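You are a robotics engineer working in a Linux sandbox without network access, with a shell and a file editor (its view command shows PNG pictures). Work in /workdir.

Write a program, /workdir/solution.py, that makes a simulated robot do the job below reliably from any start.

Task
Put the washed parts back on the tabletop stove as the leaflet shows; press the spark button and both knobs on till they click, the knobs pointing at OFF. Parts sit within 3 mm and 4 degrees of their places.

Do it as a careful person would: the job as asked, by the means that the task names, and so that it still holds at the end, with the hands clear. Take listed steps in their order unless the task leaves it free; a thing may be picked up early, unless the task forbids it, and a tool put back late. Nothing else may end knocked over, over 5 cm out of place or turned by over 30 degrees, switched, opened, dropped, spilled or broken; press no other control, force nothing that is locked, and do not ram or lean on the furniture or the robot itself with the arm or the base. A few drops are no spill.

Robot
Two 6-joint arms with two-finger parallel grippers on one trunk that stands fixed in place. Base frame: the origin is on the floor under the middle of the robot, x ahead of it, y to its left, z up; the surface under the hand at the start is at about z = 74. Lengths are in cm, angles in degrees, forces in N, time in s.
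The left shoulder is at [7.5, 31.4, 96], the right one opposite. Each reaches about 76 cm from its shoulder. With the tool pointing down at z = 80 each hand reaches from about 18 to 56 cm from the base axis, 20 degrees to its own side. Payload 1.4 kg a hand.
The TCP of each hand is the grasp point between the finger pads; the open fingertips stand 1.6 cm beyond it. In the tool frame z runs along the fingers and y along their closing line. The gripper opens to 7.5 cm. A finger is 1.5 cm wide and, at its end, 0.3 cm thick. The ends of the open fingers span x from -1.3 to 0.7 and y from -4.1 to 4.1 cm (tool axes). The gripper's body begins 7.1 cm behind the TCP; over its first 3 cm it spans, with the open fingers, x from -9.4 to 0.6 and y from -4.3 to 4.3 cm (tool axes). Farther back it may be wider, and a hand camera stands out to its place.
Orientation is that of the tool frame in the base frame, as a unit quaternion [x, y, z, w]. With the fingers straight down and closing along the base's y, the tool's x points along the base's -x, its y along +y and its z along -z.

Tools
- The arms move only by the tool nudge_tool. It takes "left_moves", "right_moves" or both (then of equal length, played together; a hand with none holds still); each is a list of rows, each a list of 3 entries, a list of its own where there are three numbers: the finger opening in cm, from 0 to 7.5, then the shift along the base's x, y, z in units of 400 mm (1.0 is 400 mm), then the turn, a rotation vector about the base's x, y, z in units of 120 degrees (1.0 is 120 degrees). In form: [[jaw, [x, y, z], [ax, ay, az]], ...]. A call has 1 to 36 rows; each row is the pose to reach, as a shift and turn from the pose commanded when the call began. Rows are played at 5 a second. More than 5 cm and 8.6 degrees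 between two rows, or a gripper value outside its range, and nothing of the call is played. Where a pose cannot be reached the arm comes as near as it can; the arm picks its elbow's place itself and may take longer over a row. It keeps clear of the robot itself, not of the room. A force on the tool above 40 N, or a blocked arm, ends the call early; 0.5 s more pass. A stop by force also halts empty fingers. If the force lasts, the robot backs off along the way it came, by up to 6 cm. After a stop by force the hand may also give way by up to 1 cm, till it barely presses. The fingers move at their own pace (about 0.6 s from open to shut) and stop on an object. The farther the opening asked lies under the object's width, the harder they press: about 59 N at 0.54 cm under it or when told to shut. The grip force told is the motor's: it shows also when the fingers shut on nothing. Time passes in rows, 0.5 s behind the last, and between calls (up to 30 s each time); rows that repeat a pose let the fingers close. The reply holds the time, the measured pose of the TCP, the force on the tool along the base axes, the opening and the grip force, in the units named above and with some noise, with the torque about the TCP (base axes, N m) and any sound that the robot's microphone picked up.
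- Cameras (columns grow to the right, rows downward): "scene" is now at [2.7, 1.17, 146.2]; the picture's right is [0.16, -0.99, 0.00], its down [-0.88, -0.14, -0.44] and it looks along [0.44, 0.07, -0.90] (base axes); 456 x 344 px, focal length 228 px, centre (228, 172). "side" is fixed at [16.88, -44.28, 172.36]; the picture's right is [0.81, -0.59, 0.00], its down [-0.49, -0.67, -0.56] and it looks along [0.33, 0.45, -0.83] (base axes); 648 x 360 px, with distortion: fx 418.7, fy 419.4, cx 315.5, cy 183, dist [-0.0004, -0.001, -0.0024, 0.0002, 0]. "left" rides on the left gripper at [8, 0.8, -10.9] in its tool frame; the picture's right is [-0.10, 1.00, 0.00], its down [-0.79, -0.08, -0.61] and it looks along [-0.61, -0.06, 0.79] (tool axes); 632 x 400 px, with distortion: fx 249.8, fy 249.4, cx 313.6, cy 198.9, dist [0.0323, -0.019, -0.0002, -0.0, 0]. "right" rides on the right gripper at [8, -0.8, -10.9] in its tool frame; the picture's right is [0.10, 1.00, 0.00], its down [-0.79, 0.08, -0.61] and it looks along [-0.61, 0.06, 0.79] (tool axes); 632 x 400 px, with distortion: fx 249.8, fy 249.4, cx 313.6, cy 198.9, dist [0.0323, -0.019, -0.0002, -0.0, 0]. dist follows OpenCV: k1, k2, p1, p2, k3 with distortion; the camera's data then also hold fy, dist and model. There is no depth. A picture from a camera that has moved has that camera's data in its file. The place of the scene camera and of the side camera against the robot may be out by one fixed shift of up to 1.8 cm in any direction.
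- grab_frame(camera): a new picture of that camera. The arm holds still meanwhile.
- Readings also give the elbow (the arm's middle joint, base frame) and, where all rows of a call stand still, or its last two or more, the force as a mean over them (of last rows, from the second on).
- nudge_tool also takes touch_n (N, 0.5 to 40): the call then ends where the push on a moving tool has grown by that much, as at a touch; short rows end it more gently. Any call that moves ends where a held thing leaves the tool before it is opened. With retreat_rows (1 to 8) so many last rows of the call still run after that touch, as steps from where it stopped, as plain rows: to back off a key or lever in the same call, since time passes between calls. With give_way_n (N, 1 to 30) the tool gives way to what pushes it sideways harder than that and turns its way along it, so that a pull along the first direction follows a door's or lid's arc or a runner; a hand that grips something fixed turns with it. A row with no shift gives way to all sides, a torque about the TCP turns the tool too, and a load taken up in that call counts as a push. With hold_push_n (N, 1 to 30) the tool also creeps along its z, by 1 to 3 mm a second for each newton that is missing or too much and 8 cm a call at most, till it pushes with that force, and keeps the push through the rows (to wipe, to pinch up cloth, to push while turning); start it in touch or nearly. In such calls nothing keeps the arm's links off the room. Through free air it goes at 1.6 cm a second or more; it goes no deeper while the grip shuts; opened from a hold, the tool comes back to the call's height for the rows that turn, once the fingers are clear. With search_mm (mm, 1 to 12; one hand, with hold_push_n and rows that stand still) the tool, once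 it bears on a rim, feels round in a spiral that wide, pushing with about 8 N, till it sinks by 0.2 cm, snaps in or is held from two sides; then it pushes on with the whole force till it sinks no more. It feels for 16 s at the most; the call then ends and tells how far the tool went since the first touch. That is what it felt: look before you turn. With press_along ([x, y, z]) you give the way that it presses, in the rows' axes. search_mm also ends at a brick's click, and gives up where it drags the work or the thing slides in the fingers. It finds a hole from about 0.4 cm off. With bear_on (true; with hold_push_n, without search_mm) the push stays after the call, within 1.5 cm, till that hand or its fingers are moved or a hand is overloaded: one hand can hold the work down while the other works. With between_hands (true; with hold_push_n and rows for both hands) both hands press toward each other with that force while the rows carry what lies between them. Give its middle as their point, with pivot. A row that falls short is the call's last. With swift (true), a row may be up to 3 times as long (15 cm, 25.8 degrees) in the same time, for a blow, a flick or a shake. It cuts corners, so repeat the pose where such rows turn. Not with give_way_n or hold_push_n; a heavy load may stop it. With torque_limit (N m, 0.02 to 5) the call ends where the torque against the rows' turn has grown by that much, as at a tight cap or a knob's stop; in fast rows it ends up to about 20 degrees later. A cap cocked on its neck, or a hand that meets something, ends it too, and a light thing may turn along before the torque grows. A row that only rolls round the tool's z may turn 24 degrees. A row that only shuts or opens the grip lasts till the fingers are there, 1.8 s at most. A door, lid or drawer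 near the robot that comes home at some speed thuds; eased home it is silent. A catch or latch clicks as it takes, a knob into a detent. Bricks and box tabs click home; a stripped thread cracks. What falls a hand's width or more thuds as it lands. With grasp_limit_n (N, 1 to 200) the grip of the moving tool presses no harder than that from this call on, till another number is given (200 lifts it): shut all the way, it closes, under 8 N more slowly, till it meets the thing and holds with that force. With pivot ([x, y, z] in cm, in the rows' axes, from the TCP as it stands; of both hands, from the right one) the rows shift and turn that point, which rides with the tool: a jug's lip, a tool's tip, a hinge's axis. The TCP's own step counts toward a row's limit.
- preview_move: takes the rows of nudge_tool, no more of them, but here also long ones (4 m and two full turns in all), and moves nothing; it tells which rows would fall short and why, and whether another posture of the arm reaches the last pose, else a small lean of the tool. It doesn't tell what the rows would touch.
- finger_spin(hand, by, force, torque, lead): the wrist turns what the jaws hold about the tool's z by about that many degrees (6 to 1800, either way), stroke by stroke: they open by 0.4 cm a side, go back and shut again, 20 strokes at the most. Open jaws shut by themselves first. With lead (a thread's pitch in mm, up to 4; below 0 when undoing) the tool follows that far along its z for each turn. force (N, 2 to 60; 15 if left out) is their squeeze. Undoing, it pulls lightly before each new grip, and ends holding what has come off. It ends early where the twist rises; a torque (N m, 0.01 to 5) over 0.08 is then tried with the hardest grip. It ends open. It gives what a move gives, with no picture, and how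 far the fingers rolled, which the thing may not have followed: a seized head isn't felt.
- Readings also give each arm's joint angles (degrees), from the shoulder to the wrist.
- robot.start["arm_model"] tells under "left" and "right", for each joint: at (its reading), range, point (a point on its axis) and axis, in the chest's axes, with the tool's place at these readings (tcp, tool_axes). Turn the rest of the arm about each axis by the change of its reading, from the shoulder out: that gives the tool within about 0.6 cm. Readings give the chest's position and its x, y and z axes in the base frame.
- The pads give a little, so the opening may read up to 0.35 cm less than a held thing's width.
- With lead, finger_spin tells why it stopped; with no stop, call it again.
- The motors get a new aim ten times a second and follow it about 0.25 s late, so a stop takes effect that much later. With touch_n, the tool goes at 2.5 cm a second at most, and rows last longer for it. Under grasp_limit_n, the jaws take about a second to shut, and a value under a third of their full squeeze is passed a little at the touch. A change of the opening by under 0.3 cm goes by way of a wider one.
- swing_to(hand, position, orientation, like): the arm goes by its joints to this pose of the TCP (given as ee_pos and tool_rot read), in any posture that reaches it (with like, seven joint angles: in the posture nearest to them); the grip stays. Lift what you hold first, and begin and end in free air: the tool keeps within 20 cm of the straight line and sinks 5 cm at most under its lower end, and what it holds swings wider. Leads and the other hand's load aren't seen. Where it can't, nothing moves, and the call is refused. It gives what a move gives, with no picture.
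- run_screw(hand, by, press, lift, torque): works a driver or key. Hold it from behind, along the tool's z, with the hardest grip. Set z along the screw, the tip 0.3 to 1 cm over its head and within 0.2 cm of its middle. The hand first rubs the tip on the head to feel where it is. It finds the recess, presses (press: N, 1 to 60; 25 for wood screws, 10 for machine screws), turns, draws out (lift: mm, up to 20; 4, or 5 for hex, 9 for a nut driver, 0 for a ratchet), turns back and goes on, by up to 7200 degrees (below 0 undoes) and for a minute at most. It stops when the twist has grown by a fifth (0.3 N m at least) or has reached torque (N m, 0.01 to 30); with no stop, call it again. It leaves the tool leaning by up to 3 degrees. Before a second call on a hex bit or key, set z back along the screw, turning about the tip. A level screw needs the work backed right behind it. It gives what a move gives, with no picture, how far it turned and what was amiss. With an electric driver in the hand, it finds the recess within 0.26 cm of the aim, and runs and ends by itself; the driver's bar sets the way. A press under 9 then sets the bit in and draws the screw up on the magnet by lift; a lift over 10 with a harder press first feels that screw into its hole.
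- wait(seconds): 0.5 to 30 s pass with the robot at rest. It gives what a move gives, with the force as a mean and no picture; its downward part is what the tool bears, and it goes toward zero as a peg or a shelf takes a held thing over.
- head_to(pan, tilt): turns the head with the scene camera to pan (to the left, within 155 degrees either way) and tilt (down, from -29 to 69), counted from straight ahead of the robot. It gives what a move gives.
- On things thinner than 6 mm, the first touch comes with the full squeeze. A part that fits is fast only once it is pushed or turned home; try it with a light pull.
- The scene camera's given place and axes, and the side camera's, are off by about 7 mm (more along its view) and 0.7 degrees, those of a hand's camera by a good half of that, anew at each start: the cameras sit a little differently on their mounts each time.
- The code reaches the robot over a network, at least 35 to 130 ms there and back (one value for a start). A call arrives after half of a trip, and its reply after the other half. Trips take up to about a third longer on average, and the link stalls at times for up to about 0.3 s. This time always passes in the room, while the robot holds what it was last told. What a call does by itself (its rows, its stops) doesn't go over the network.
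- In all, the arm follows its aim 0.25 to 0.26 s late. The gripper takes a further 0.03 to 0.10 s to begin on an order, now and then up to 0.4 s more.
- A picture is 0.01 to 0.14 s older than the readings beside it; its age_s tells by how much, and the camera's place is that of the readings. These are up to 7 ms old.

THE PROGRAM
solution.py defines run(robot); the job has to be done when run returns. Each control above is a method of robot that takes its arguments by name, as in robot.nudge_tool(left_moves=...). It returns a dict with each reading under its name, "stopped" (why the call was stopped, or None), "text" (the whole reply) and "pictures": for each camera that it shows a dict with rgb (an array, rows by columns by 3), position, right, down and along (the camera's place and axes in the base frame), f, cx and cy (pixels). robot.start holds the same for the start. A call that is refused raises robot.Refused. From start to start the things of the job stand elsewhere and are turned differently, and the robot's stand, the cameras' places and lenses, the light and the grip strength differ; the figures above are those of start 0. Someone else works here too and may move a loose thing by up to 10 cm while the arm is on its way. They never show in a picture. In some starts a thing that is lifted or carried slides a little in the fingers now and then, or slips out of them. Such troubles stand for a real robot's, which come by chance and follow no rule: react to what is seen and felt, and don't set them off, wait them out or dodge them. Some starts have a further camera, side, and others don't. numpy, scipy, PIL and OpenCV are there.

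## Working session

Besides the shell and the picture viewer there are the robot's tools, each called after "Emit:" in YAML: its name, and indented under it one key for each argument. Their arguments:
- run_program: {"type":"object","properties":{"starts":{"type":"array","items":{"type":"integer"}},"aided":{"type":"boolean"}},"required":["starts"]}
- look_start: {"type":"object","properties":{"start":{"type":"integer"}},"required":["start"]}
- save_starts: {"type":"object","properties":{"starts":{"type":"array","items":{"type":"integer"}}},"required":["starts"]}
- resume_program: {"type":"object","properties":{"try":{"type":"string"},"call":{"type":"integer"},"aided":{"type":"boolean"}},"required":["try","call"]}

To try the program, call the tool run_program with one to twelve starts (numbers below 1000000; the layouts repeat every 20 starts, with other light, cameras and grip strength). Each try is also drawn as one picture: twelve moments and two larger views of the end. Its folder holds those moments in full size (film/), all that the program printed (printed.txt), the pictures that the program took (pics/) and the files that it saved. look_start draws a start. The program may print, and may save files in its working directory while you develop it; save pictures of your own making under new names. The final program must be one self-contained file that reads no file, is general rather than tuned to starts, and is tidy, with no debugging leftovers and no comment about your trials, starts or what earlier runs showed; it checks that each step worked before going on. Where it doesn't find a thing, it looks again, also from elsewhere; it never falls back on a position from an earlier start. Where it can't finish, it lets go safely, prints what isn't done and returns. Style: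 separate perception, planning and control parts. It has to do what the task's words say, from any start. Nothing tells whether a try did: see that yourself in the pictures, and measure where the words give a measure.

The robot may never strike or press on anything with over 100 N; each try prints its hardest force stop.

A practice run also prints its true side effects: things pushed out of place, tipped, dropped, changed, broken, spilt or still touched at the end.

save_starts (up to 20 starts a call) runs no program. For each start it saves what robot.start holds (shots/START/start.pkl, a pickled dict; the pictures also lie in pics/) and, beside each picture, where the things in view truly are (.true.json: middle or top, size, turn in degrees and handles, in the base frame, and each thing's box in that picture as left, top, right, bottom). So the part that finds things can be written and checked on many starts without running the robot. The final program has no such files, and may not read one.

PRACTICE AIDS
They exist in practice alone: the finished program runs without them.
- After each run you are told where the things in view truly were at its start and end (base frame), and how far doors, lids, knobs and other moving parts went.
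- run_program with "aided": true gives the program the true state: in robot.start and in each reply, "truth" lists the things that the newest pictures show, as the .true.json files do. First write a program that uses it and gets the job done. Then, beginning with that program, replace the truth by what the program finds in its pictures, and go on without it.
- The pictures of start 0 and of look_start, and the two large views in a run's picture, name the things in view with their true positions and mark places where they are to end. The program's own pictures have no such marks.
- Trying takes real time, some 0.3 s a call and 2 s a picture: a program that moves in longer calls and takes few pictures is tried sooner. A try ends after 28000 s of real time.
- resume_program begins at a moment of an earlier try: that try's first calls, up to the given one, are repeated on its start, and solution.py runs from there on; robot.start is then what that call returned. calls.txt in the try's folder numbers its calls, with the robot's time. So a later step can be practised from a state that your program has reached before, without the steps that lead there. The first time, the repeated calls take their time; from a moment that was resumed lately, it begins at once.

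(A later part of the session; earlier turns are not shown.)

```bash
cd /workdir; cat src/i_job.py
```

```text
# ======================================================================================
# The job: looking round, handling one part, and the whole sequence
# ======================================================================================

class Lookout:
    """Finds the things, and finds them again when they have moved."""

    HEAD_TURNS = ((7, 60), (-8, 56), (22, 56), (7, 68), (7, 48))
    SURE = 1.3    # the merit of a sighting that needs no second look

    def __init__(self, driver):
        self.driver, self.scene = driver, driver.scene
        self.coverage, self.head_turn, self.stove_from_head = None, None, None

    def find_fixtures(self):
        scene = self.scene
        for head_turn in self.HEAD_TURNS:
            view = self.driver.overlook(*head_turn)
            stove = find_stove(view)
            if stove is None:
                continue
            boards, leaflets = find_boards(view, stove), find_leaflets(view, stove)
            if scene.stove is None or len(boards + leaflets) > len(scene.boards + scene.leaflets):
                scene.stove, scene.boards, scene.leaflets = stove, boards, leaflets
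                self.head_turn, self.stove_from_head = head_turn, stove
            if len(scene.boards + scene.leaflets) == 3:
                break
        if scene.stove is None:
            raise Mishap('the stove was not found')
        self.coverage = Coverage(scene.stove)

    def check_stove(self):
        """Follow the stove if the head sees that it has moved."""
        stove = find_stove(self.driver.overlook(*self.head_turn))
        if stove is not None and stride(stove, self.stove_from_head) > 1.0:
            self.scene.move_stove(stove @ inverse(self.stove_from_head))
            self.stove_from_head = stove

    def get_bearings(self, hand):
        """Learn how the hand and its camera sit, from looks at the stove from several sides."""
        side, cameras = 1 if hand.name == 'left' else -1, []
        for target, distance in (((-2, 4 * side, 0), 30), ((-6, 0, 0), 20), ((-4, 9 * side, 0), 20)):
            _, tool = viewpoint(self.scene, hand, carry(self.scene.stove, target), distance, cameras)
            cameras.append(self.look_from(hand, tool, KINDS, calibrate=True).camera)

    def look_from(self, hand, tool, kinds, calibrate=False):
        hand.jaw = FULL_OPENING
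        self.driver.travel(hand, tool)
        view = self.driver.look(hand, calibrate)
        self.take_in(hand, view, kinds)
        return view

    def take_in(self, hand, view, kinds):
        """Search a picture for parts of these kinds."""
        quality = sight_quality(hand, Relief(self.scene.fixtures()), view.camera[None], self.coverage.tiles)[0]
        if quality.max() > 0.15:
            find_parts(view, self.scene, kinds, self.coverage.tiles[quality > 0.15])
        self.coverage.note(view.camera, quality)

    def look_close(self, point, kinds):
        """Look at a point with the hand that sees it best, from a side that is new."""
        options = [(*viewpoint(self.scene, hand, point, 20, self.coverage.cameras[-3:]), hand)
                   for hand in self.driver.hands]
        cost, tool, hand = min(options, key=lambda option: option[0] + (option[2] is not self.driver.active))
        if not np.isfinite(cost):
            raise Mishap('there is no place to look from')
        return self.look_from(hand, tool, kinds)

    def seek(self, least, hands=None):
        """Look for the missing parts as long as a look is worth this much."""
        while self.scene.missing():
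            options = [(*survey_pose(self.scene, hand, self.coverage), hand) for hand in hands or self.driver.hands]
            worth, tool, hand = max(options, key=lambda option: option[0] * (1 + (option[2] is self.driver.active)))
            if worth < least:
                break
            self.look_from(hand, tool, KINDS)

    def lose(self, part, points, radius):
        """Forget a part, which may now lie within the radius of one of the points."""
        self.scene.parts.remove(part)
        self.coverage.expect(points, radius)

    def check_neighbours(self, hand, view, part):
        """Make sure that the other loose parts in a picture are still where they were."""
        for other in [p for p in self.scene.parts if p is not part and not p.place]:
            if has_gone(view, other, self.scene.obstacles(other)):
                self.lose(other, other.pose[:3, 3], 11)
                self.take_in(hand, view, self.scene.missing())

    def part_for(self, place):
        """The loose part that is to go to the place, looked for all over if need be."""
        scene, goal = self.scene, self.scene.goal(place)
        self.seek(1.5)
        doubted = []
        for _ in range(7):
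            if not scene.loose(place.kind):
                self.seek(0.3)
            if not scene.loose(place.kind):
                self.coverage = Coverage(scene.stove)
                continue
            part = min(scene.loose(place.kind), key=lambda p: gap_between(p.pose, goal))
            part.checked |= any(gap_between(part.pose, T) < 3 for T in doubted)
            if part.merit >= self.SURE or part.checked:
                return part
            doubted.append(part.pose)
            self.lose(part, part.pose[:3, 3], 4)
            self.look_close(part.pose[:3, 3], KINDS)
        raise NotFound(f'no {place.kind.name} was found')


class Fitter:
    """Takes parts up and puts them down."""

    def __init__(self, driver, lookout):
        self.driver, self.lookout, self.scene = driver, lookout, driver.scene

    def sight(self, hand, part, fresh):
        """Measure the part that the hand is about to take."""
        view, kind = self.driver.look(hand), part.kind
        doubt = kind.doubt(0.2, 0.1) if fresh else kind.doubt(0.7, (0.5, 0.5, 0.2))
        if not self.scene.track(part, view, doubt, kind.doubt(3, (0.8, 0.8, 0.1)), fresh):
            self.lookout.lose(part, part.pose[:3, 3], 11)
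            self.lookout.take_in(hand, view, KINDS)
            raise Mishap(f'the {kind.name} is not where it was')
        return view

    def pick(self, move):
        driver, hand, part, kind = self.driver, move.hand, move.part, move.part.kind
        hand.jaw = kind.opening
        driver.travel(hand, raised(move.pick, HOVER))
        view = self.sight(hand, part, fresh=False)
        if kind is KNOB and not has_spot(view, kind, part.pose, []):
            raise Doubt(part, 'the knob points another way')
        self.lookout.check_neighbours(hand, view, part)
        move = adjust_move(self.scene, move)
        if not np.isfinite(move.cost):
            raise Mishap(f'the {kind.name} cannot be taken as planned')
        driver.travel(hand, raised(move.pick, kind.height - kind.tips[0] + 0.8))
        self.sight(hand, part, fresh=True)
        driver.glide(hand, move.pick, 0.5, touch_n=10)
        self.sight(hand, part, fresh=True)
        if stride(hand.tool, move.pick) > 0.8:
            raise Mishap(f'the fingers did not get round the {kind.name}')
        if stride(hand.tool, move.pick) > 0.2:
            driver.settle(hand, move.pick)
        part.pose = part.pose @ move.turn
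        hold = inverse(hand.tool) @ part.pose
        driver.set_jaws(hand, 0.0)
        if not max(kind.width - 0.8, 0.85 * kind.width - 0.2) < hand.width < kind.width + 0.4:
            driver.set_jaws(hand, kind.opening)
            raise Doubt(part, f'the fingers did not shut on the {kind.name}')
        hand.part, hand.hold = part, hold
        driver.rise(hand, 2.5)
        self.check_hold(hand, 2.0, (0.08, 0.25, 0.08), fresh=False)

    def check_hold(self, hand, turn_deg=0.3, shift_cm=0.03, fresh=True):
        if not hand.measure_hold(self.driver.look(hand), self.scene, turn_deg, shift_cm, fresh):
            raise Mishap(f'the {hand.part.kind.name} is not seen in the fingers')

    def bring(self, hand, goal, height):
        """Carry the held part over a goal; gives the goal's frame, turned to suit the grip."""
        for _ in range(3):
            frame = drop_frame(self.scene, hand, goal)
            if frame is None:
                break
            self.driver.travel(hand, raised(frame, height) @ inverse(hand.hold))
            self.check_hold(hand, 0.7, 0.05, fresh=False)
            if stride(hand.part.pose, raised(frame, height)) < 1.2:
                return frame
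        raise Mishap(f'the {hand.part.kind.name} cannot be put down as it is held')

    def line_up(self, hand, frame):
        """Bring the held part to a nearby pose, by sight."""
        for _ in range(3):
            self.driver.glide(hand, raised(frame, 0.2) @ inverse(hand.hold), 1.0)
            self.check_hold(hand)
            if stride(hand.part.pose, raised(frame, 0.2)) < 0.45:
                break
        self.driver.settle(hand, frame @ inverse(hand.hold))

    def height_over(self, hand, frame):
        """How far the held part is seen to stand above a pose; infinite if it is off to the side."""
        self.check_hold(hand, 0.5, 0.04)
        aside, above, _ = misfit(hand.part, frame)
        return above if aside < 0.8 else np.inf

    def seat(self, hand, frame, place, feel):
        """One try at getting the held part home, by feel if so asked; tells whether it went there."""
        driver = self.driver
        self.line_up(hand, raised(frame, place.depth + 0.4))
        driver.sounds.clear()
        driver.glide(hand, raised(frame, -0.1) @ inverse(hand.hold), 0.3, touch_n=8)
        above = self.height_over(hand, frame)
        for _ in range(3):
            if not place.stop < above < np.inf:
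                break
            if feel:
                driver.press(hand, 8, search_mm=6)
            else:
                driver.press(hand, 4, np.clip(4 * level(frame - hand.part.pose), -0.6, 0.6))
            before, above = above, self.height_over(hand, frame)
            if above > before - 0.1 and (feel or gap_between(hand.part.pose, frame) < 0.1):
                break
        if above > place.stop:
            driver.rise(hand, 1.2)
            self.check_hold(hand, 1.0, 0.05)
            return False
        if place.clicks:
            for force in (8, 14, 22):
                if not driver.clicked():
                    driver.press(hand, force)
            driver.glide(hand, frame @ inverse(hand.hold))
        return driver.clicked() or not place.clicks

    def centre(self, hand, frame):
        """Bring a seated part to the middle of the play that it has, just clear of the bottom."""
        for _ in range(3):
            if gap_between(hand.part.pose, frame) < 0.1:
                break
            self.driver.settle(hand, raised(frame, 0.15) @ inverse(hand.hold), tolerance=0.08)
            self.check_hold(hand, 0.5, 0.04)

    def release(self, hand, frame):
        """Let go of the part and draw back; tells whether it is then seen there."""
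        part, hand.part = hand.part, None
        part.pose, part.covariance = frame, part.kind.doubt(1.3, 0.12)
        self.driver.set_jaws(hand, part.kind.opening)
        self.driver.rise(hand, HOVER)
        return self.gauge(part, self.driver.look(hand))

    def gauge(self, part, view):
        """Measure a part that has been put down; tells whether the picture shows it."""
        return self.scene.track(part, view, part.kind.doubt(0.7, 0.1), part.kind.doubt(6, 0.6), fresh=False)

    def set_down(self, hand, goal):
        frame = self.bring(hand, goal, 2.0)
        self.driver.glide(hand, raised(frame, -0.1) @ inverse(hand.hold), 0.4, touch_n=8)
        self.release(hand, frame)

    def rake(self, move):
        """Draw a part in with the held pan support, put the support away and find the part again."""
        driver, hand, part = self.driver, move.hand, move.catch
        if part in self.scene.parts:
            first = self.bring(hand, move.goal, HOVER)
            self.line_up(hand, raised(first, 2.5))
            self.line_up(hand, first)
            self.lookout.lose(part, part.pose[:3, 3] + np.outer([0, 0.5, 1, 1], move.stroke), 4)
            driver.glide(hand, shifted(first, move.stroke) @ inverse(hand.hold), 0.4, touch_n=12)
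            driver.rise(hand, HOVER)
        self.set_down(hand, spare_goal(self.scene, hand, SHOULDER[hand.name]))
        self.lookout.look_close(part.pose[:3, 3] + move.stroke, KINDS)

    def let_go(self, hand):
        """Lower a part that cannot be put down squarely till it touches, and leave it there."""
        tool = landing(self.scene, hand)
        self.driver.travel(hand, raised(tool, 3))
        self.driver.glide(hand, tool, 0.4, touch_n=8)
        self.forget(hand, (hand.tool @ hand.hold)[:3, 3])
        self.driver.rise(hand, HOVER)

    def forget(self, hand, points):
        """Open the fingers; the part that they held now lies near one of the points."""
        part, hand.part = hand.part, None
        self.lookout.lose(part, points, 8)
        self.driver.set_jaws(hand, part.kind.opening)

    def install(self, hand, place):
        part, goal = hand.part, self.scene.goal(place)
        self.scene.approached = place
        frame = self.bring(hand, self.scene.entry(place), HOVER)
        if not hand.sees_stove:
            raise StoveLost('the stove is not where it was')
        onward = unit(level(part.pose - hand.tool @ hand.mount))    # told least well by a picture
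        if not any(self.seat(hand, shifted(frame, offset * onward), place, feel)
                   for offset, feel in ((0, False), (0, False), (0.3, False), (-0.3, False), (0, True))):
            raise Mishap(f'the {place.name} does not go home')
        frame = shifted(frame, (goal - frame)[:3, 3])
        if part.kind in (PAN, SUPPORT):
            self.centre(hand, frame)
        seen = self.release(hand, frame)
        self.verify(part, place, seen)

    def verify(self, part, place, seen):
        """Count the part as fitted if it sits in the place; a doubt is settled from other sides."""
        part.place, self.scene.approached = None, place
        for further_looks in (2, 1, 0):
            aside, above, angle = misfit(part, self.scene.goal(place))
            if seen and aside < 0.22 and abs(above) < 0.25 and angle < 3.0:
                part.place, self.scene.approached = place, None
                return
            if further_looks:
                seen = self.gauge(part, self.lookout.look_close(part.pose[:3, 3], ()))
        if not seen:
            self.lookout.lose(part, part.pose[:3, 3], 6)
        raise Mishap(f'the {place.name} does not sit right')


class Job:
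    ATTEMPTS = 14    # carries and failed tries for one place

    def __init__(self, robot):
        self.scene = Scene()
        self.driver = Driver(robot, self.scene)
        self.lookout = Lookout(self.driver)
        self.fitter = Fitter(self.driver, self.lookout)

    def survey(self):
        for hand in self.driver.hands:
            hand.calibrate(self.driver.picture(hand.name))
            self.driver.glide(hand, PARKED[hand.name], 2.4)
        self.lookout.find_fixtures()
        for hand in reversed(self.driver.hands):
            self.persist(self.lookout.get_bearings, hand)
            self.persist(self.lookout.seek, 5.0, [hand])

    def persist(self, step, *arguments):
        """Take a step, and take it again after a mishap; tells whether it worked."""
        for _ in range(3):
            try:
                step(*arguments)
                return True
            except Mishap as mishap:
                self.recover(mishap)
        return False

    def recover(self, mishap):
        """Take note of a lost part, and bring the hand up into free air."""
        print(f'{mishap}; trying again')
        driver, hand = self.driver, self.driver.active
        hand.balked.append(hand.tool)
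        try:
            if isinstance(mishap, Doubt):
                mishap.part.merit, mishap.part.checked = 0.0, False
            if isinstance(mishap, Slip):
                self.fitter.forget(hand, np.array(driver.trail[-10:]) + hand.tool[:3, :3] @ hand.hold[:3, 3])
            driver.rise(hand, np.clip(STOVE_TOP + 9 - hand.tool[2, 3], 0.5, 4))
            if isinstance(mishap, StoveLost):
                driver.park(hand)
                self.lookout.check_stove()
        except Slip as slip:
            self.recover(slip)
        except Mishap as further:
            print(further)

    def fill(self, place):
        """Bring a part to the place, by way of other spots if need be; tells whether the job can go on."""
        scene, fitter, move = self.scene, self.fitter, None
        failures, installs = 0, 0    # since the part was taken up, and since the stove was looked over
        for hand in self.driver.hands:
            hand.balked.clear()
        for _ in range(self.ATTEMPTS):
            if scene.open_places()[:1] != [place]:
                break
            try:
                if not self.driver.active.part:
                    move, failures = plan_move(scene, self.driver.hands, self.lookout.part_for(place), place), 0
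                    if not np.isfinite(move.cost):
                        move = plan_rake(scene, self.driver.hands, move.part)
                    fitter.pick(move)
                if failures >= 4:
                    fitter.let_go(move.hand)
                elif failures >= 2 or installs >= 2:
                    fitter.set_down(move.hand, spare_goal(scene, move.hand, move.hand.tool[:3, 3]))
                    installs = 0
                    self.inspect()
                elif move.catch:
                    fitter.rake(move)
                elif not move.place:
                    fitter.set_down(move.hand, move.goal)
                else:
                    installs += 1
                    fitter.install(move.hand, place)
            except NotFound as mishap:
                print(mishap)
                break
            except Mishap as mishap:
                failures += 1
                self.recover(mishap)
        return scene.open_places()[:1] != [place]

    def inspect(self):
        """Look the stove over; the place of a part that has been disturbed is open again."""
        scene = self.scene
        for side in (1, -1):
            view = self.lookout.look_close(carry(scene.stove, (-2, side * 5, 0)), ())
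            for part in [p for p in scene.parts if p.place and not scene.covered(p.place)]:
                if part.place.local[1, 3] * side >= 0:
                    self.fitter.verify(part, part.place, self.fitter.gauge(part, view))

    def assemble(self):
        """Fill the places in the leaflet's order, till none is open even after a last look."""
        for _ in range(2 * len(PLACES)):
            if not self.scene.open_places() or not self.fill(self.scene.open_places()[0]):
                break
            if not self.scene.open_places():
                self.persist(self.inspect)

    def withdraw(self):
        """Set down whatever is still held, and move the hand clear."""
        hand = self.driver.active
        if hand.part and not self.persist(lambda: hand.part and self.fitter.let_go(hand)):
            self.driver.glide(hand, raised(hand.tool, TABLE - hand.tool[2, 3]), 0.4, touch_n=8)
            self.fitter.forget(hand, hand.tool[:3, 3])
        self.persist(self.driver.park, hand)


def run(robot):
    job = Job(robot)
    try:
        job.survey()
    except Mishap as mishap:
        print(mishap)
    else:
        job.assemble()
        job.withdraw()
    undone = [place.name for place in job.scene.open_places()]
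    print(f'Not done: {", ".join(undone)}.' if undone else 'All parts are in their places.')
```

```bash
cd /workdir; cat src/a_geometry.py src/b_shapes.py src/c_models.py
```

```text
"""Reassemble the tabletop stove in the order of its leaflet.

Lengths are in cm, angles in degrees unless a name says otherwise. A pose is a 4 x 4 matrix.
"""
from dataclasses import dataclass, replace
from functools import cached_property, lru_cache
from itertools import product

import cv2
import numpy as np
from scipy.spatial import ConvexHull
from scipy.spatial.transform import Rotation

# ======================================================================================
# Geometry
# ======================================================================================

UP = np.array([0.0, 0.0, 1.0])


def pose(rotation=np.eye(3), position=(0.0, 0.0, 0.0)):
    """One pose, or an array of poses."""
    T = np.zeros(np.broadcast_shapes(np.shape(rotation)[:-2], np.shape(position)[:-1]) + (4, 4))
    T[..., :3, :3], T[..., :3, 3], T[..., 3, 3] = rotation, position, 1.0
    return T


def turn(axis, degrees):
    """Rotation matrix about x (0), y (1) or z (2)."""
    c, s = np.cos(np.radians(degrees)), np.sin(np.radians(degrees))
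    i, j = (axis + 1) % 3, (axis + 2) % 3
    R = np.eye(3)
    R[i, i], R[i, j], R[j, i], R[j, j] = c, -s, s, c
    return R


def upright(x, y, z, yaw=0.0):
    return pose(turn(2, yaw), (x, y, z))


def shifted(T, offset):
    return pose(T[..., :3, :3], T[..., :3, 3] + offset)


def raised(T, height):
    return shifted(T, np.multiply.outer(height, UP))


def inverse(T):
    return pose(T[:3, :3].T, -T[:3, :3].T @ T[:3, 3])


def carry(T, points):
    return np.asarray(points, float) @ T[:3, :3].T + T[:3, 3]


def from_rotvec(radians):
    return Rotation.from_rotvec(np.reshape(radians, (-1, 3))).as_matrix().reshape(np.shape(radians) + (3,))


def to_rotvec(R):
    return Rotation.from_matrix(R).as_rotvec()


def displaced(T, step):
    """T turned about its own origin (radians, outer axes) and then shifted."""
    return pose(from_rotvec(step[..., :3]) @ T[..., :3, :3], T[..., :3, 3] + step[..., 3:])


def displacement(T, origin):
    """The step that takes `origin` to T; the inverse of displaced()."""
    return np.r_[to_rotvec(T[:3, :3] @ origin[:3, :3].T), T[:3, 3] - origin[:3, 3]]


def unit(v):
    return v / np.maximum(np.linalg.norm(v, axis=-1, keepdims=True), 1e-9)


def dot(a, b):
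    return (a * b).sum(-1)


def wrap(degrees, period=360.0):
    return (degrees + period / 2) % period - period / 2


def yaw_of(T):
    return np.degrees(np.arctan2(T[1, 0] - T[0, 1], T[0, 0] + T[1, 1]))


def lean_of(T):
    return np.degrees(np.arccos(np.clip(T[2, 2], -1, 1)))


def gap_between(a, b):
    """Horizontal distance between the origins of two poses."""
    return float(np.hypot(*(a[:2, 3] - b[:2, 3])))


def level(difference):
    """The horizontal part of a difference of poses."""
    return difference[:3, 3] * [1, 1, 0]


def steps(start, end, longest):
    return np.linspace(start, end, int(np.ceil(abs(end - start) / longest)) + 1)


def grid(*axes):
    return np.stack(np.meshgrid(*axes, indexing='ij'), -1).reshape(-1, len(axes))


def circle(radius, z, count=12):
    angles = np.arange(count) * 2 * np.pi / count
    return np.c_[radius * np.cos(angles), radius * np.sin(angles), np.full(count, z)]


def spread(turn_deg, shift_cm):
    """Standard deviations of a pose: about x, y, z, then along x, y, z."""
    return np.r_[np.radians(np.broadcast_to(turn_deg, 3)), np.broadcast_to(shift_cm, 3)]


# ======================================================================================
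# Shapes: solids with the edges that a camera sees on them
# ======================================================================================

class Drum:
    """An upright cylinder, with a bore or without."""

    def __init__(self, radius, z0, z1, bore=0.0, at=(0.0, 0.0)):
        self.radius, self.z0, self.z1, self.bore, self.at = radius, z0, z1, bore, np.array(at)

    def blocks(self, points, eye):
        """For each point, whether the solid stands between it and the eye."""
        ray = eye - points
        rise = np.where(np.abs(ray[:, 2]) < 1e-9, 1e-9, ray[:, 2])
        ta, tb = (self.z0 - points[:, 2]) / rise, (self.z1 - points[:, 2]) / rise
        t0, t1 = np.maximum(np.minimum(ta, tb), 0), np.minimum(np.maximum(ta, tb), 1)
        start, flat = points[:, :2] - self.at, ray[:, :2]
        nearest = np.clip(-(start * flat).sum(1) / np.maximum((flat * flat).sum(1), 1e-9), t0, t1)
        r0, r1, least = (np.hypot(*(start + t[:, None] * flat).T) for t in (t0, t1, nearest))
        return (t0 < t1) & (least < self.radius) & (np.maximum(r0, r1) > self.bore)

    def surface(self, spacing):
        rings = []
        for r in steps(self.bore, self.radius, spacing):
            a = steps(0, 2 * np.pi, spacing / max(r, spacing))
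            for z in steps(self.z0, self.z1, spacing) if r == self.radius else (self.z0, self.z1):
                rings.append(np.c_[r * np.cos(a), r * np.sin(a), 0 * a] + [*self.at, z])
        return np.vstack(rings)


class Block:
    """The convex hull of some corners."""

    def __init__(self, corners, grow=0.0):
        hull = ConvexHull(corners)
        self.triangles = hull.points[hull.simplices]
        self.planes = np.unique(hull.equations.round(6), axis=0) - [0, 0, 0, grow]

    def blocks(self, points, eye):
        a = points @ self.planes[:, :3].T + self.planes[:, 3]
        b = self.planes[:, :3] @ eye + self.planes[:, 3]
        t = a / np.where(np.abs(a - b) < 1e-9, 1e-9, a - b)
        enter = np.where(a > 0, np.where(b > 0, 2.0, t), 0.0).max(1)
        leave = np.where((a <= 0) & (b > 0), t, 1.0).min(1)
        return enter < leave

    def surface(self, spacing):
        patches = []
        for a, b, c in self.triangles:
            longest = np.linalg.norm([a - b, b - c, c - a], axis=1).max()
            shares = grid(*[steps(0, 1, spacing / longest)] * 2)
            patches.append(a + shares[shares.sum(1) < 1.0001] @ [b - a, c - a])
        points = np.vstack(patches)
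        sparse = np.unique((points / spacing).round(), axis=0, return_index=True)[1]
        return np.vstack([points[sparse], np.unique(self.triangles.reshape(-1, 3), axis=0)])


class Shape:
    """Sample points on the edges of a body, and the solids that hide things behind it.

    An edge lies between two faces and may be rounded. `tone` says how the body compares with
    its background along its outline: darker (-1), lighter (1) or either (0).
    """

    SKIN = 0.03

    def __init__(self, tone=0, spacing=0.25):
        self.tone, self.spacing = tone, spacing
        self.solids, self.marks = [], []
        self.edges = np.zeros((0, 18))

    def _add(self, centre, tangent, face0, face1, rounding, length, side=0, weight=1.0, tone=None,
             crease=1.0):
        n = len(centre)
        vectors = [np.broadcast_to(v, (n, 3)) for v in (centre, tangent, face0, face1)]
        numbers = [rounding, side, weight, self.tone if tone is None else tone, length / n, crease]
        self.edges = np.vstack([self.edges, np.hstack(vectors + [np.tile(numbers, (n, 1))])])
        return self

    def rim(self, radius, z, facing0, facing1, at, **look):
        """A circular edge; its faces look outward (0), up (90), inward (180) or down (-90)."""
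        n = int(np.clip(2 * np.pi * radius / self.spacing, 16, 96))
        a = np.linspace(0, 2 * np.pi, n, endpoint=False) + 0.01
        out = np.c_[np.cos(a), np.sin(a), np.zeros(n)]
        f0, f1 = (np.cos(f) * out + np.sin(f) * UP for f in np.radians([facing0, facing1]))
        return self._add(radius * out + [*at, z], np.cross(UP, out), f0, f1, 0.0, 2 * np.pi * radius, **look)

    def line(self, start, end, face0, face1, rounding=0.0, spacing=None, **look):
        start, end, f0, f1 = (np.array(v, float) for v in (start, end, face0, face1))
        length = np.linalg.norm(end - start)
        n = int(max(2, length / (spacing or self.spacing)))
        centre = start + np.outer((np.arange(n) + 0.5) / n, end - start)
        f0, f1 = unit(f0), unit(f1)
        return self._add(centre - rounding * (f0 + f1) / (1 + f0 @ f1), unit(end - start), f0, f1,
                         rounding, length, **look)

    def flanks(self, radius, z0, z1, at, **look):
        """The two outlines of a cylinder's wall."""
        n = int(max(2, (z1 - z0) / self.spacing))
        axis = np.array([[*at, z] for z in z0 + (z1 - z0) * (np.arange(n) + 0.5) / n])
        for side in (-1, 1):
            self._add(axis, UP, UP, UP, radius, z1 - z0, side, **look)
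        return self

    def lathe(self, profile, at=(0.0, 0.0), **look):
        """A turned body. Its section runs anticlockwise through (radius, z, weight as a crease)."""
        r, z, crease = np.array(profile, float).T
        r_next, z_next = np.roll(r, -1), np.roll(z, -1)
        facing = np.degrees(np.arctan2(r - r_next, z_next - z))
        for i in np.flatnonzero(r):
            self.rim(r[i], z[i], facing[i - 1], facing[i], at, crease=crease[i], **look)
            if abs(facing[i]) < 12 and z_next[i] - z[i] > 0.4:
                self.flanks((r[i] + r_next[i]) / 2, z[i], z_next[i], at, **look)
        levels = np.unique(z)
        for z0, z1 in zip(levels, levels[1:]):
            outer, inner = (np.flatnonzero((a <= z0) & (b >= z1))[0] for a, b in ((z, z_next), (z_next, z)))
            radius = np.interp([z0, z1], [z[outer], z_next[outer]], [r[outer], r_next[outer]]).min()
            bore = np.interp([z0, z1], [z_next[inner], z[inner]], [r_next[inner], r[inner]]).max()
            if radius - bore > 2 * self.SKIN:
                self.solids.append(Drum(radius - self.SKIN, z0 + self.SKIN, z1 - self.SKIN,
                                        bore and bore + self.SKIN, at))
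        return self

    def prism(self, outline, thickness, frame, rounding=0.0, **look):
        """A convex outline (x, z; anticlockwise) drawn out along y, then placed by `frame`."""
        outline = np.array(outline, float)
        along = np.roll(outline, -1, 0) - outline
        faces = np.c_[along[:, 1], np.zeros(len(outline)), -along[:, 0]] @ frame[:3, :3].T
        sides = [carry(frame, np.insert(outline, 1, s * thickness / 2, 1)) for s in (-1, 1)]
        for i in range(len(outline)):
            self.line(sides[0][i], sides[1][i], faces[i - 1], faces[i], rounding, **look)
            for s, corners in zip((-1, 1), sides):
                self.line(corners[i - 1], corners[i], faces[i - 1], s * frame[:3, 1], rounding,
                          **look)
        self.solids.append(Block(np.vstack(sides), -self.SKIN - 0.35 * rounding))
        return self

    def blocks(self, points, eye):
        hidden = np.zeros(len(points), bool)
        for solid in self.solids:
            hidden |= solid.blocks(points, eye)
        return hidden

    @cached_property
    def cloud(self):
        """Points all over the solids."""
        return np.vstack([solid.surface(0.4) for solid in self.solids])

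    def facing(self, eye):
        """The edges that face an eye at this place in the shape's frame."""
        e = self.edges
        centre, tangent, face0, face1 = e[:, 0:3], e[:, 3:6], e[:, 6:9], e[:, 9:12]
        rounding, side, weight, tone, length, crease = e[:, 12:].T
        sight = unit(eye - centre)
        seen0, seen1 = (face0 * sight).sum(1) > 0, (face1 * sight).sum(1) > 0
        outline = (seen0 != seen1) | (side != 0)
        middle, grazing = unit(face0 + face1), unit(np.cross(tangent, sight))
        grazing *= np.where(side != 0, side, np.sign((grazing * middle).sum(1)))[:, None]
        points = centre + rounding[:, None] * np.where(outline[:, None], grazing, middle)
        weight = weight * np.where(outline, 1.0, crease)
        keep = np.flatnonzero((outline | (seen0 & seen1)) & (weight > 0))
        keep = keep[~self.blocks(points[keep], eye)]
        return Edges(points[keep], tangent[keep], grazing[keep], weight[keep],
                     (tone * outline)[keep], length[keep], keep)


@dataclass
class Edges:
    """Edge points of one shape as seen from one place, in the shape's frame."""
    points: np.ndarray
    tangent: np.ndarray
    outward: np.ndarray
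    weight: np.ndarray
    tone: np.ndarray
    length: np.ndarray
    index: np.ndarray

    def only(self, keep):
        return Edges(*(values[keep] for values in vars(self).values()))


# ======================================================================================
# Models of the gripper, the stove and its parts
# ======================================================================================

TABLE, BOARD_TOP, STOVE_TOP = 74.0, 74.6, 80.6
STOVE_HALF, BOARD_HALF = np.array([13.0, 19.0]), np.array([17.5, 13.5])
BURNER_X, STEM_X, SIDE_Y = 3.97, -8.84, 9.51    # on the stove's top: x to its back, y to its left
HOOP_RADIUS = 6.36                              # of a pan support
FULL_OPENING = 7.5


def box(xs, ys, zs):
    return [(x, y, z) for x in xs for y in ys for z in zs]


def pointing(yaw, tilt=0.0):
    """Tool rotation: fingers down, camera behind them as seen along yaw, leaning on by tilt."""
    return turn(2, yaw) @ turn(1, 180.0 - tilt)


def gripper_shape(hand, opening):
    """The fingers' outline and the solids of the whole gripper, in the tool's frame."""
    shape = Shape(tone=-1, spacing=0.3)
    plate_side = 1 if hand == 'left' else -1
    for side in (1, -1):
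        def at(*corners):
            return np.array(corners) * [1, side, 1] + [0, side * opening / 2, 0]

        tip, knee, root, pad, heel, back, top = at(
            (0.615, 0.293, 1.6), (0.652, 0.753, -1.143), (0.65, 2.13, -4.4), (0.615, 0.0, 1.6),
            (-0.478, 0.0, 1.63), (-1.763, 0.0, 0.218), (-4.975, 0.215, -3.372))
        inner, front = [0, -side, 0], [1, 0, 0]
        shape.line(tip, knee, front, [-1, side, 0]).line(knee, root, front, [-1, side, 0])
        shape.line(pad, tip, front, UP, spacing=0.1).line(pad, heel, inner, UP, spacing=0.2)
        shape.line(heel, back, inner, [-1, 0, 1]).line(back, top, inner, [-1, 0, 1])
        waist = [(0.64, 0.0, -1.13), (0.64, 0.75, -1.13), (-2.93, 0.08, -1.13), (-2.93, 0.75, -1.13)]
        end = [(0.61, 0.0, 1.6), (0.61, 0.28, 1.6), (-0.47, 0.0, 1.62), (-0.47, 0.28, 1.62),
               (-1.73, 0.0, 0.19), (-1.73, 0.5, 0.19)]
        base = [(0.66, 2.55, -5.3), (0.66, 2.6, -7.2), (0.66, 0.1, -7.2), (-8.4, 0.45, -7.2),
                (-8.4, 2.6, -7.2), (-6.7, 2.55, -5.3)]
        shape.solids += [Block(at(*end, *waist), 0.08), Block(at(*waist, *base), 0.12)]
        if side == plate_side:
            shape.solids.append(Block(at(*box((-9.4, 0.7), (-3.4, 2.8), (-8.4, -6.2)))))
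    shape.solids.append(Block(box((-9.4, 0.7), (-4.5, 4.5), (-18.0, -7.0))))
    return shape


def finger_outline(hand, opening):
    shape = gripper_shape(hand, opening)
    shape.solids = []
    return shape


@lru_cache(None)
def gripper_cloud(hand, opening, spacing=1.0):
    """Points on the gripper and its camera, with the room that each of them should keep."""
    lens = pose(turn(1, -37.5), (8.0, 0.8 if hand == 'left' else -0.8, -10.9))
    camera = Block(carry(lens, box((-1.1, 1.1), (-1.6, 1.6), (-2.2, 0.0))))
    stalk = Block(box((0.0, 8.0), (-0.4, 0.4), (-12.4, -11.6)))
    points = np.vstack([solid.surface(spacing) for solid in [*gripper_shape(hand, opening).solids, camera, stalk]])
    points = points[points[:, 2] > -14]
    return points, 0.12 + 0.035 * (1.6 - points[:, 2])


def stove_shape():
    shape = Shape(tone=-1)
    (half_x, half_y), seat = STOVE_HALF, 0.81
    for side, jet in ((1, 1.005), (-1, 0.703)):
        x, y = side * half_x, side * half_y
        shape.line([x, 1 - half_y, 0], [x, half_y - 1, 0], UP, [side, 0, 0], 0.89, 1.0, tone=1, crease=0)
        shape.line([1 - half_x, y, 0], [half_x - 1, y, 0], UP, [0, side, 0], 0.89, 1.0, tone=1, crease=0)
        y = side * SIDE_Y
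        shape.lathe([(0, 0, 0), (3, 0, 1), (3, 0.46, 0), (2.79, seat, 0), (0, seat, 0)], (BURNER_X, y))
        shape.lathe([(0, seat, 0), (jet, seat, 1), (jet, 1.7, 0), (jet - 0.17, 2.07, 0), (0, 2.07, 0)],
                    (BURNER_X, y))
        shape.marks += [(-5.13, y + 0.085, 0.72, 1.9), (-6.183, y, 0.6, 0.9),    # OFF and its arrow
                        (-8.82, y + 3.426, 0.9, 1.2), (-11.879, y, 0.7, 1.4)]    # HI and LO
    for y in (-SIDE_Y, 0, SIDE_Y):
        shape.lathe([(0, 0, 0), (0.4, 0, 1), (0.4, 0.915, 0), (0.21, 1.215, 0), (0, 1.215, 0)], (STEM_X, y))
    shape.marks.append((-11.314, 0.061, 0.8, 2.5))    # SPARK
    bevelled = [box((dx - half_x, half_x - dx), (dy - half_y, half_y - dy), (TABLE - STOVE_TOP, -dz))
                for dx, dy, dz in 0.52 * (1 - np.eye(3))]
    shape.solids.append(Block(np.vstack(bevelled), -0.15))
    return shape


def sheet_shape(half_x, half_y, thickness):
    """A flat rectangle whose face is the plane z = 0."""
    shape = Shape(tone=1, spacing=1.0)
    for side in (1, -1):
        x, y = side * half_x, side * half_y
        shape.line([x, -half_y, 0], [x, half_y, 0], UP, [side, 0, 0])
        shape.line([-half_x, y, 0], [half_x, y, 0], UP, [0, side, 0])
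    shape.solids.append(Block(box((-half_x, half_x), (-half_y, half_y), (-thickness, 0)), -0.05))
    return shape


def pan_shape():
    return Shape(spacing=0.4).lathe([(3.116, 0, 1), (7.14, 0, 1), (7.206, 1.409, 0.5), (6.912, 1.409, 0.5),
                                     (6.7, 0.31, 0), (3.116, 0.31, 0.3)])


def head_shape(radius, boss, bore):
    return Shape(spacing=0.2).lathe([
        (0, 0, 0), (radius, 0, 1), (radius, 1.425, 0.3), (radius - 0.1, 1.523, 0.3), (boss, 1.523, 0.5),
        (boss, 1.79, 0), (boss - 0.19, 2.126, 0.5), (bore, 2.126, 1), (bore, 1.7, 0), (0, 1.7, 0)])


def ring_shape(radius, bore):
    return Shape(spacing=0.2).lathe([(bore, 0, 1), (radius, 0, 1), (radius, 1.28, 0), (bore, 1.28, 0.5)])


def cap_shape(radius):
    return Shape(tone=-1, spacing=0.2).lathe([
        (0, 0, 0), (radius - 1.1, 0, 0), (radius - 1.0, 0.56, 0), (radius, 0.56, 1), (radius, 1.19, 0),
        (0.6 * radius, 1.32, 0), (0, 1.4, 0)])


def support_foot():
    return Shape(tone=-1, spacing=0.4).lathe([(5.974, 0, 0), (6.752, 0, 0), (6.752, 0.548, 0), (5.974, 0.548, 0)])


def support_shape():
    shape = support_foot()
    for yaw in (0, 90, 180, 270):
        frame = upright(0, 0, 0, yaw)
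        shape.prism([(6.032, 0.35), (6.68, 0.35), (6.684, 4.22), (5.815, 4.22)], 0.557, frame, crease=0)
        shape.prism([(3.992, 4.023), (6.687, 4.023), (6.687, 5.067), (6.438, 5.345), (3.326, 5.345),
                     (3.326, 4.688)], 0.569, frame, crease=0)
    return shape


def knob_foot():
    return Shape(tone=-1, spacing=0.2).lathe([(0, 0, 0), (1.905, 0, 1), (1.905, 1.08, 0), (1.705, 1.33, 0),
                                              (0, 1.33, 0)])


def knob_shape():
    """The knob, with its white pointer along x."""
    shape = knob_foot()
    shape.prism([(-1.688, 1.03), (1.688, 1.03), (1.688, 2.774), (-1.688, 2.774)], 1.179, np.eye(4), 0.354,
                crease=0)
    pointer = [(0.212, -0.158, 2.774), (1.561, -0.158, 2.774), (1.561, 0.158, 2.774), (0.212, 0.158, 2.774)]
    for i in range(4):
        shape.line(pointer[i - 1], pointer[i], UP, UP, spacing=0.15)
    return shape


def button_shape():
    return Shape(spacing=0.15).lathe([(0, 0, 0), (1.097, 0, 1), (1.097, 1.773, 0), (0.899, 1.971, 0),
                                      (0, 1.971, 0)])


GREY = [(0.76, 1.08), (0.78, 1.08)]    # ranges of green to red, and of blue to green
BRASS = [(0.55, 1.02), (0.0, 0.76)]
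RED = [(0.0, 0.55), (0.0, 2.0)]


@dataclass
class Paint:
    """The colours by which a part is told from others of a like outline."""
    colour: list
    face: tuple                   # radius and height of a circle that has this colour
    shade: float = np.inf         # its greatest brightness against the ground around
    spot: tuple = (0, 0, 0)       # a telling point
    contrast: tuple = None        # the range of that point's brightness against the face


@dataclass(eq=False)
class Kind:
    """A kind of part. Its frame has its origin in the middle of its foot."""
    name: str
    shape: Shape
    paint: Paint
    radius: float
    height: float
    width: float          # of what the fingers pinch
    tips: tuple           # heights for the fingertips, the best first
    pinches: tuple = ((0, 0, 0, 0),)    # heading, x, y, and the change of x with the tool's lean
    period: int = 0       # the turn that brings it onto itself; 0 if it is round
    foot: Shape = None    # the round portion of a part that is not round
    twists: tuple = (0,)  # turns by which the closing fingers can bring it round

    @property
    def opening(self):
        return min(self.width + 1.8, FULL_OPENING)

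    def doubt(self, turn_deg, shift_cm):
        """A covariance of the part's pose; a round part needs none about its own axis."""
        return np.diag(spread((turn_deg, turn_deg, min(2 * turn_deg, 6) if self.period else 0.01), shift_cm) ** 2)

    def turns(self, twists=(0,)):
        """The turns that bring it onto itself, each with each of the twists."""
        return np.array([upright(0, 0, 0, yaw + twist) for yaw in range(0, 360, self.period or 10) for twist in twists])

    @cached_property
    def grips(self):
        """Poses of the tool in the part's frame, and what each costs for being shallow or short.

        At the end of the arm's reach a disc may be pinched short of its middle.
        """
        rows = []
        for tilt in (*range(-20, 45, 5), 45, 47.5, 50, 52.5, 55, 60, 65):
            sine = np.sin(np.radians(tilt))
            shorts = (0, 0.7, 1.3) if self.width > 4 and 40 <= tilt <= 55 else (0,)
            for heading, x, y, slide in self.pinches:
                R = pointing(heading, tilt)
                contact = R @ [0.5 * sine, 0, 1.6]
                lowest = min(R[2] @ [0.615, 0, 1.6], R[2] @ [-0.478, 0, 1.63])
                rows += [(pose(R, (x + slide * sine - short - contact[0], y - contact[1], tip - lowest)),
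                          2 * (tip - self.tips[0]) + 1.5 * short ** 2) for tip in self.tips for short in shorts]
        return [np.array(column) for column in zip(*rows)]


STOVE = stove_shape()
BOARD = sheet_shape(*BOARD_HALF, BOARD_TOP - TABLE)
LEAFLET = sheet_shape(15.0, 21.5, 0.3)

PAN = Kind('drip pan', pan_shape(), Paint(GREY, (5.0, 0.31)),
           7.21, 1.41, 0.3, (0.5, 0.75), ((0, 0, 7.05, 0), (0, 0, -7.05, 0)))
LARGE_HEAD = Kind('large burner head', head_shape(2.815, 1.924, 1.009),
                  Paint(GREY, (2.3, 1.52), spot=(0, 0, 1.9), contrast=(0, 0.68)),
                  2.82, 2.13, 5.6, (0.4, 0.6, 0.8))
SMALL_HEAD = Kind('small burner head', head_shape(2.165, 1.268, 0.705),
                  Paint(GREY, (1.65, 1.52), spot=(0, 0, 2.0), contrast=(0, 0.68)),
                  2.17, 2.13, 4.3, (0.4, 0.6, 0.8))
LARGE_RING = Kind('large flame ring', ring_shape(2.88, 1.965), Paint(BRASS, (2.35, 1.3)),
                  2.88, 1.3, 5.8, (0.25, 0.5, 0.75))
SMALL_RING = Kind('small flame ring', ring_shape(2.247, 1.324), Paint(BRASS, (1.75, 1.3)),
                  2.25, 1.3, 4.5, (0.25, 0.5, 0.75))
LARGE_CAP = Kind('large burner cap', cap_shape(2.911), Paint(GREY, (1.9, 1.3), 0.72, (0, 0, 1.4), (0.75, 1.7)),
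                 2.91, 1.4, 5.8, (0.55, 0.75))
SMALL_CAP = Kind('small burner cap', cap_shape(2.25), Paint(GREY, (1.4, 1.3), 0.72, (0, 0, 1.4), (0.75, 1.7)),
                 2.25, 1.4, 4.5, (0.55, 0.75))
SUPPORT = Kind('pan support', support_shape(), Paint(GREY, (HOOP_RADIUS, 0.55), 0.85),
               6.75, 5.35, 0.57, (3.3,), ((180, 5.2, 0, -1.2), (0, 4.6, 0, 1.2)), 90, support_foot())
KNOB = Kind('stove knob', knob_shape(), Paint(GREY, (1.35, 1.33), 1.05, (0.9, 0, 2.77), (1.45, np.inf)),
            1.9, 2.77, 1.18, (1.65,), ((0, 0, 0, 0), (180, 0, 0, 0)), 360, knob_foot(), twists=(0, -12, 12, -22, 22))
BUTTON = Kind('spark button', button_shape(), Paint(RED, (0.5, 1.97)), 1.1, 1.97, 2.2, (0.7,))
KINDS = (PAN, SUPPORT, LARGE_HEAD, SMALL_HEAD, LARGE_RING, SMALL_RING, LARGE_CAP, SMALL_CAP, KNOB, BUTTON)


@dataclass(eq=False)
class Place:
    """Where a part belongs on the stove."""
    name: str
    kind: Kind
    local: np.ndarray
    depth: float          # how far the part goes down over what receives it
    stop: float           # how far short of that it may stop while it is held
    clicks: bool = False


def leaflet_places():
    """The places in the leaflet's order; the large burner is the left one."""
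    sides = (('left', SIDE_Y), ('right', -SIDE_Y))
    layers = [((PAN, PAN), 0.0, 0, 0.81, 0.3), ((LARGE_HEAD, SMALL_HEAD), 0.81, 0, 1.26, 0.35),
              ((LARGE_RING, SMALL_RING), 2.34, 0, 0.7, 0.3), ((LARGE_CAP, SMALL_CAP), 3.08, 0, 0.6, 0.4),
              ((SUPPORT, SUPPORT), 0.3, 45, 1.1, 0.35)]
    places = [Place(f'{side} {kind.name}', kind, upright(BURNER_X, y, z, yaw), depth, stop)
              for kinds, z, yaw, depth, stop in layers for kind, (side, y) in zip(kinds, sides)]
    places += [Place(f'{side} {KNOB.name}', KNOB, upright(STEM_X, y, 0.03), 1.2, 0.7, True) for side, y in sides]
    return places + [Place(BUTTON.name, BUTTON, upright(STEM_X, 0, 0.03), 1.2, 0.7, True)]


PLACES = leaflet_places()
```

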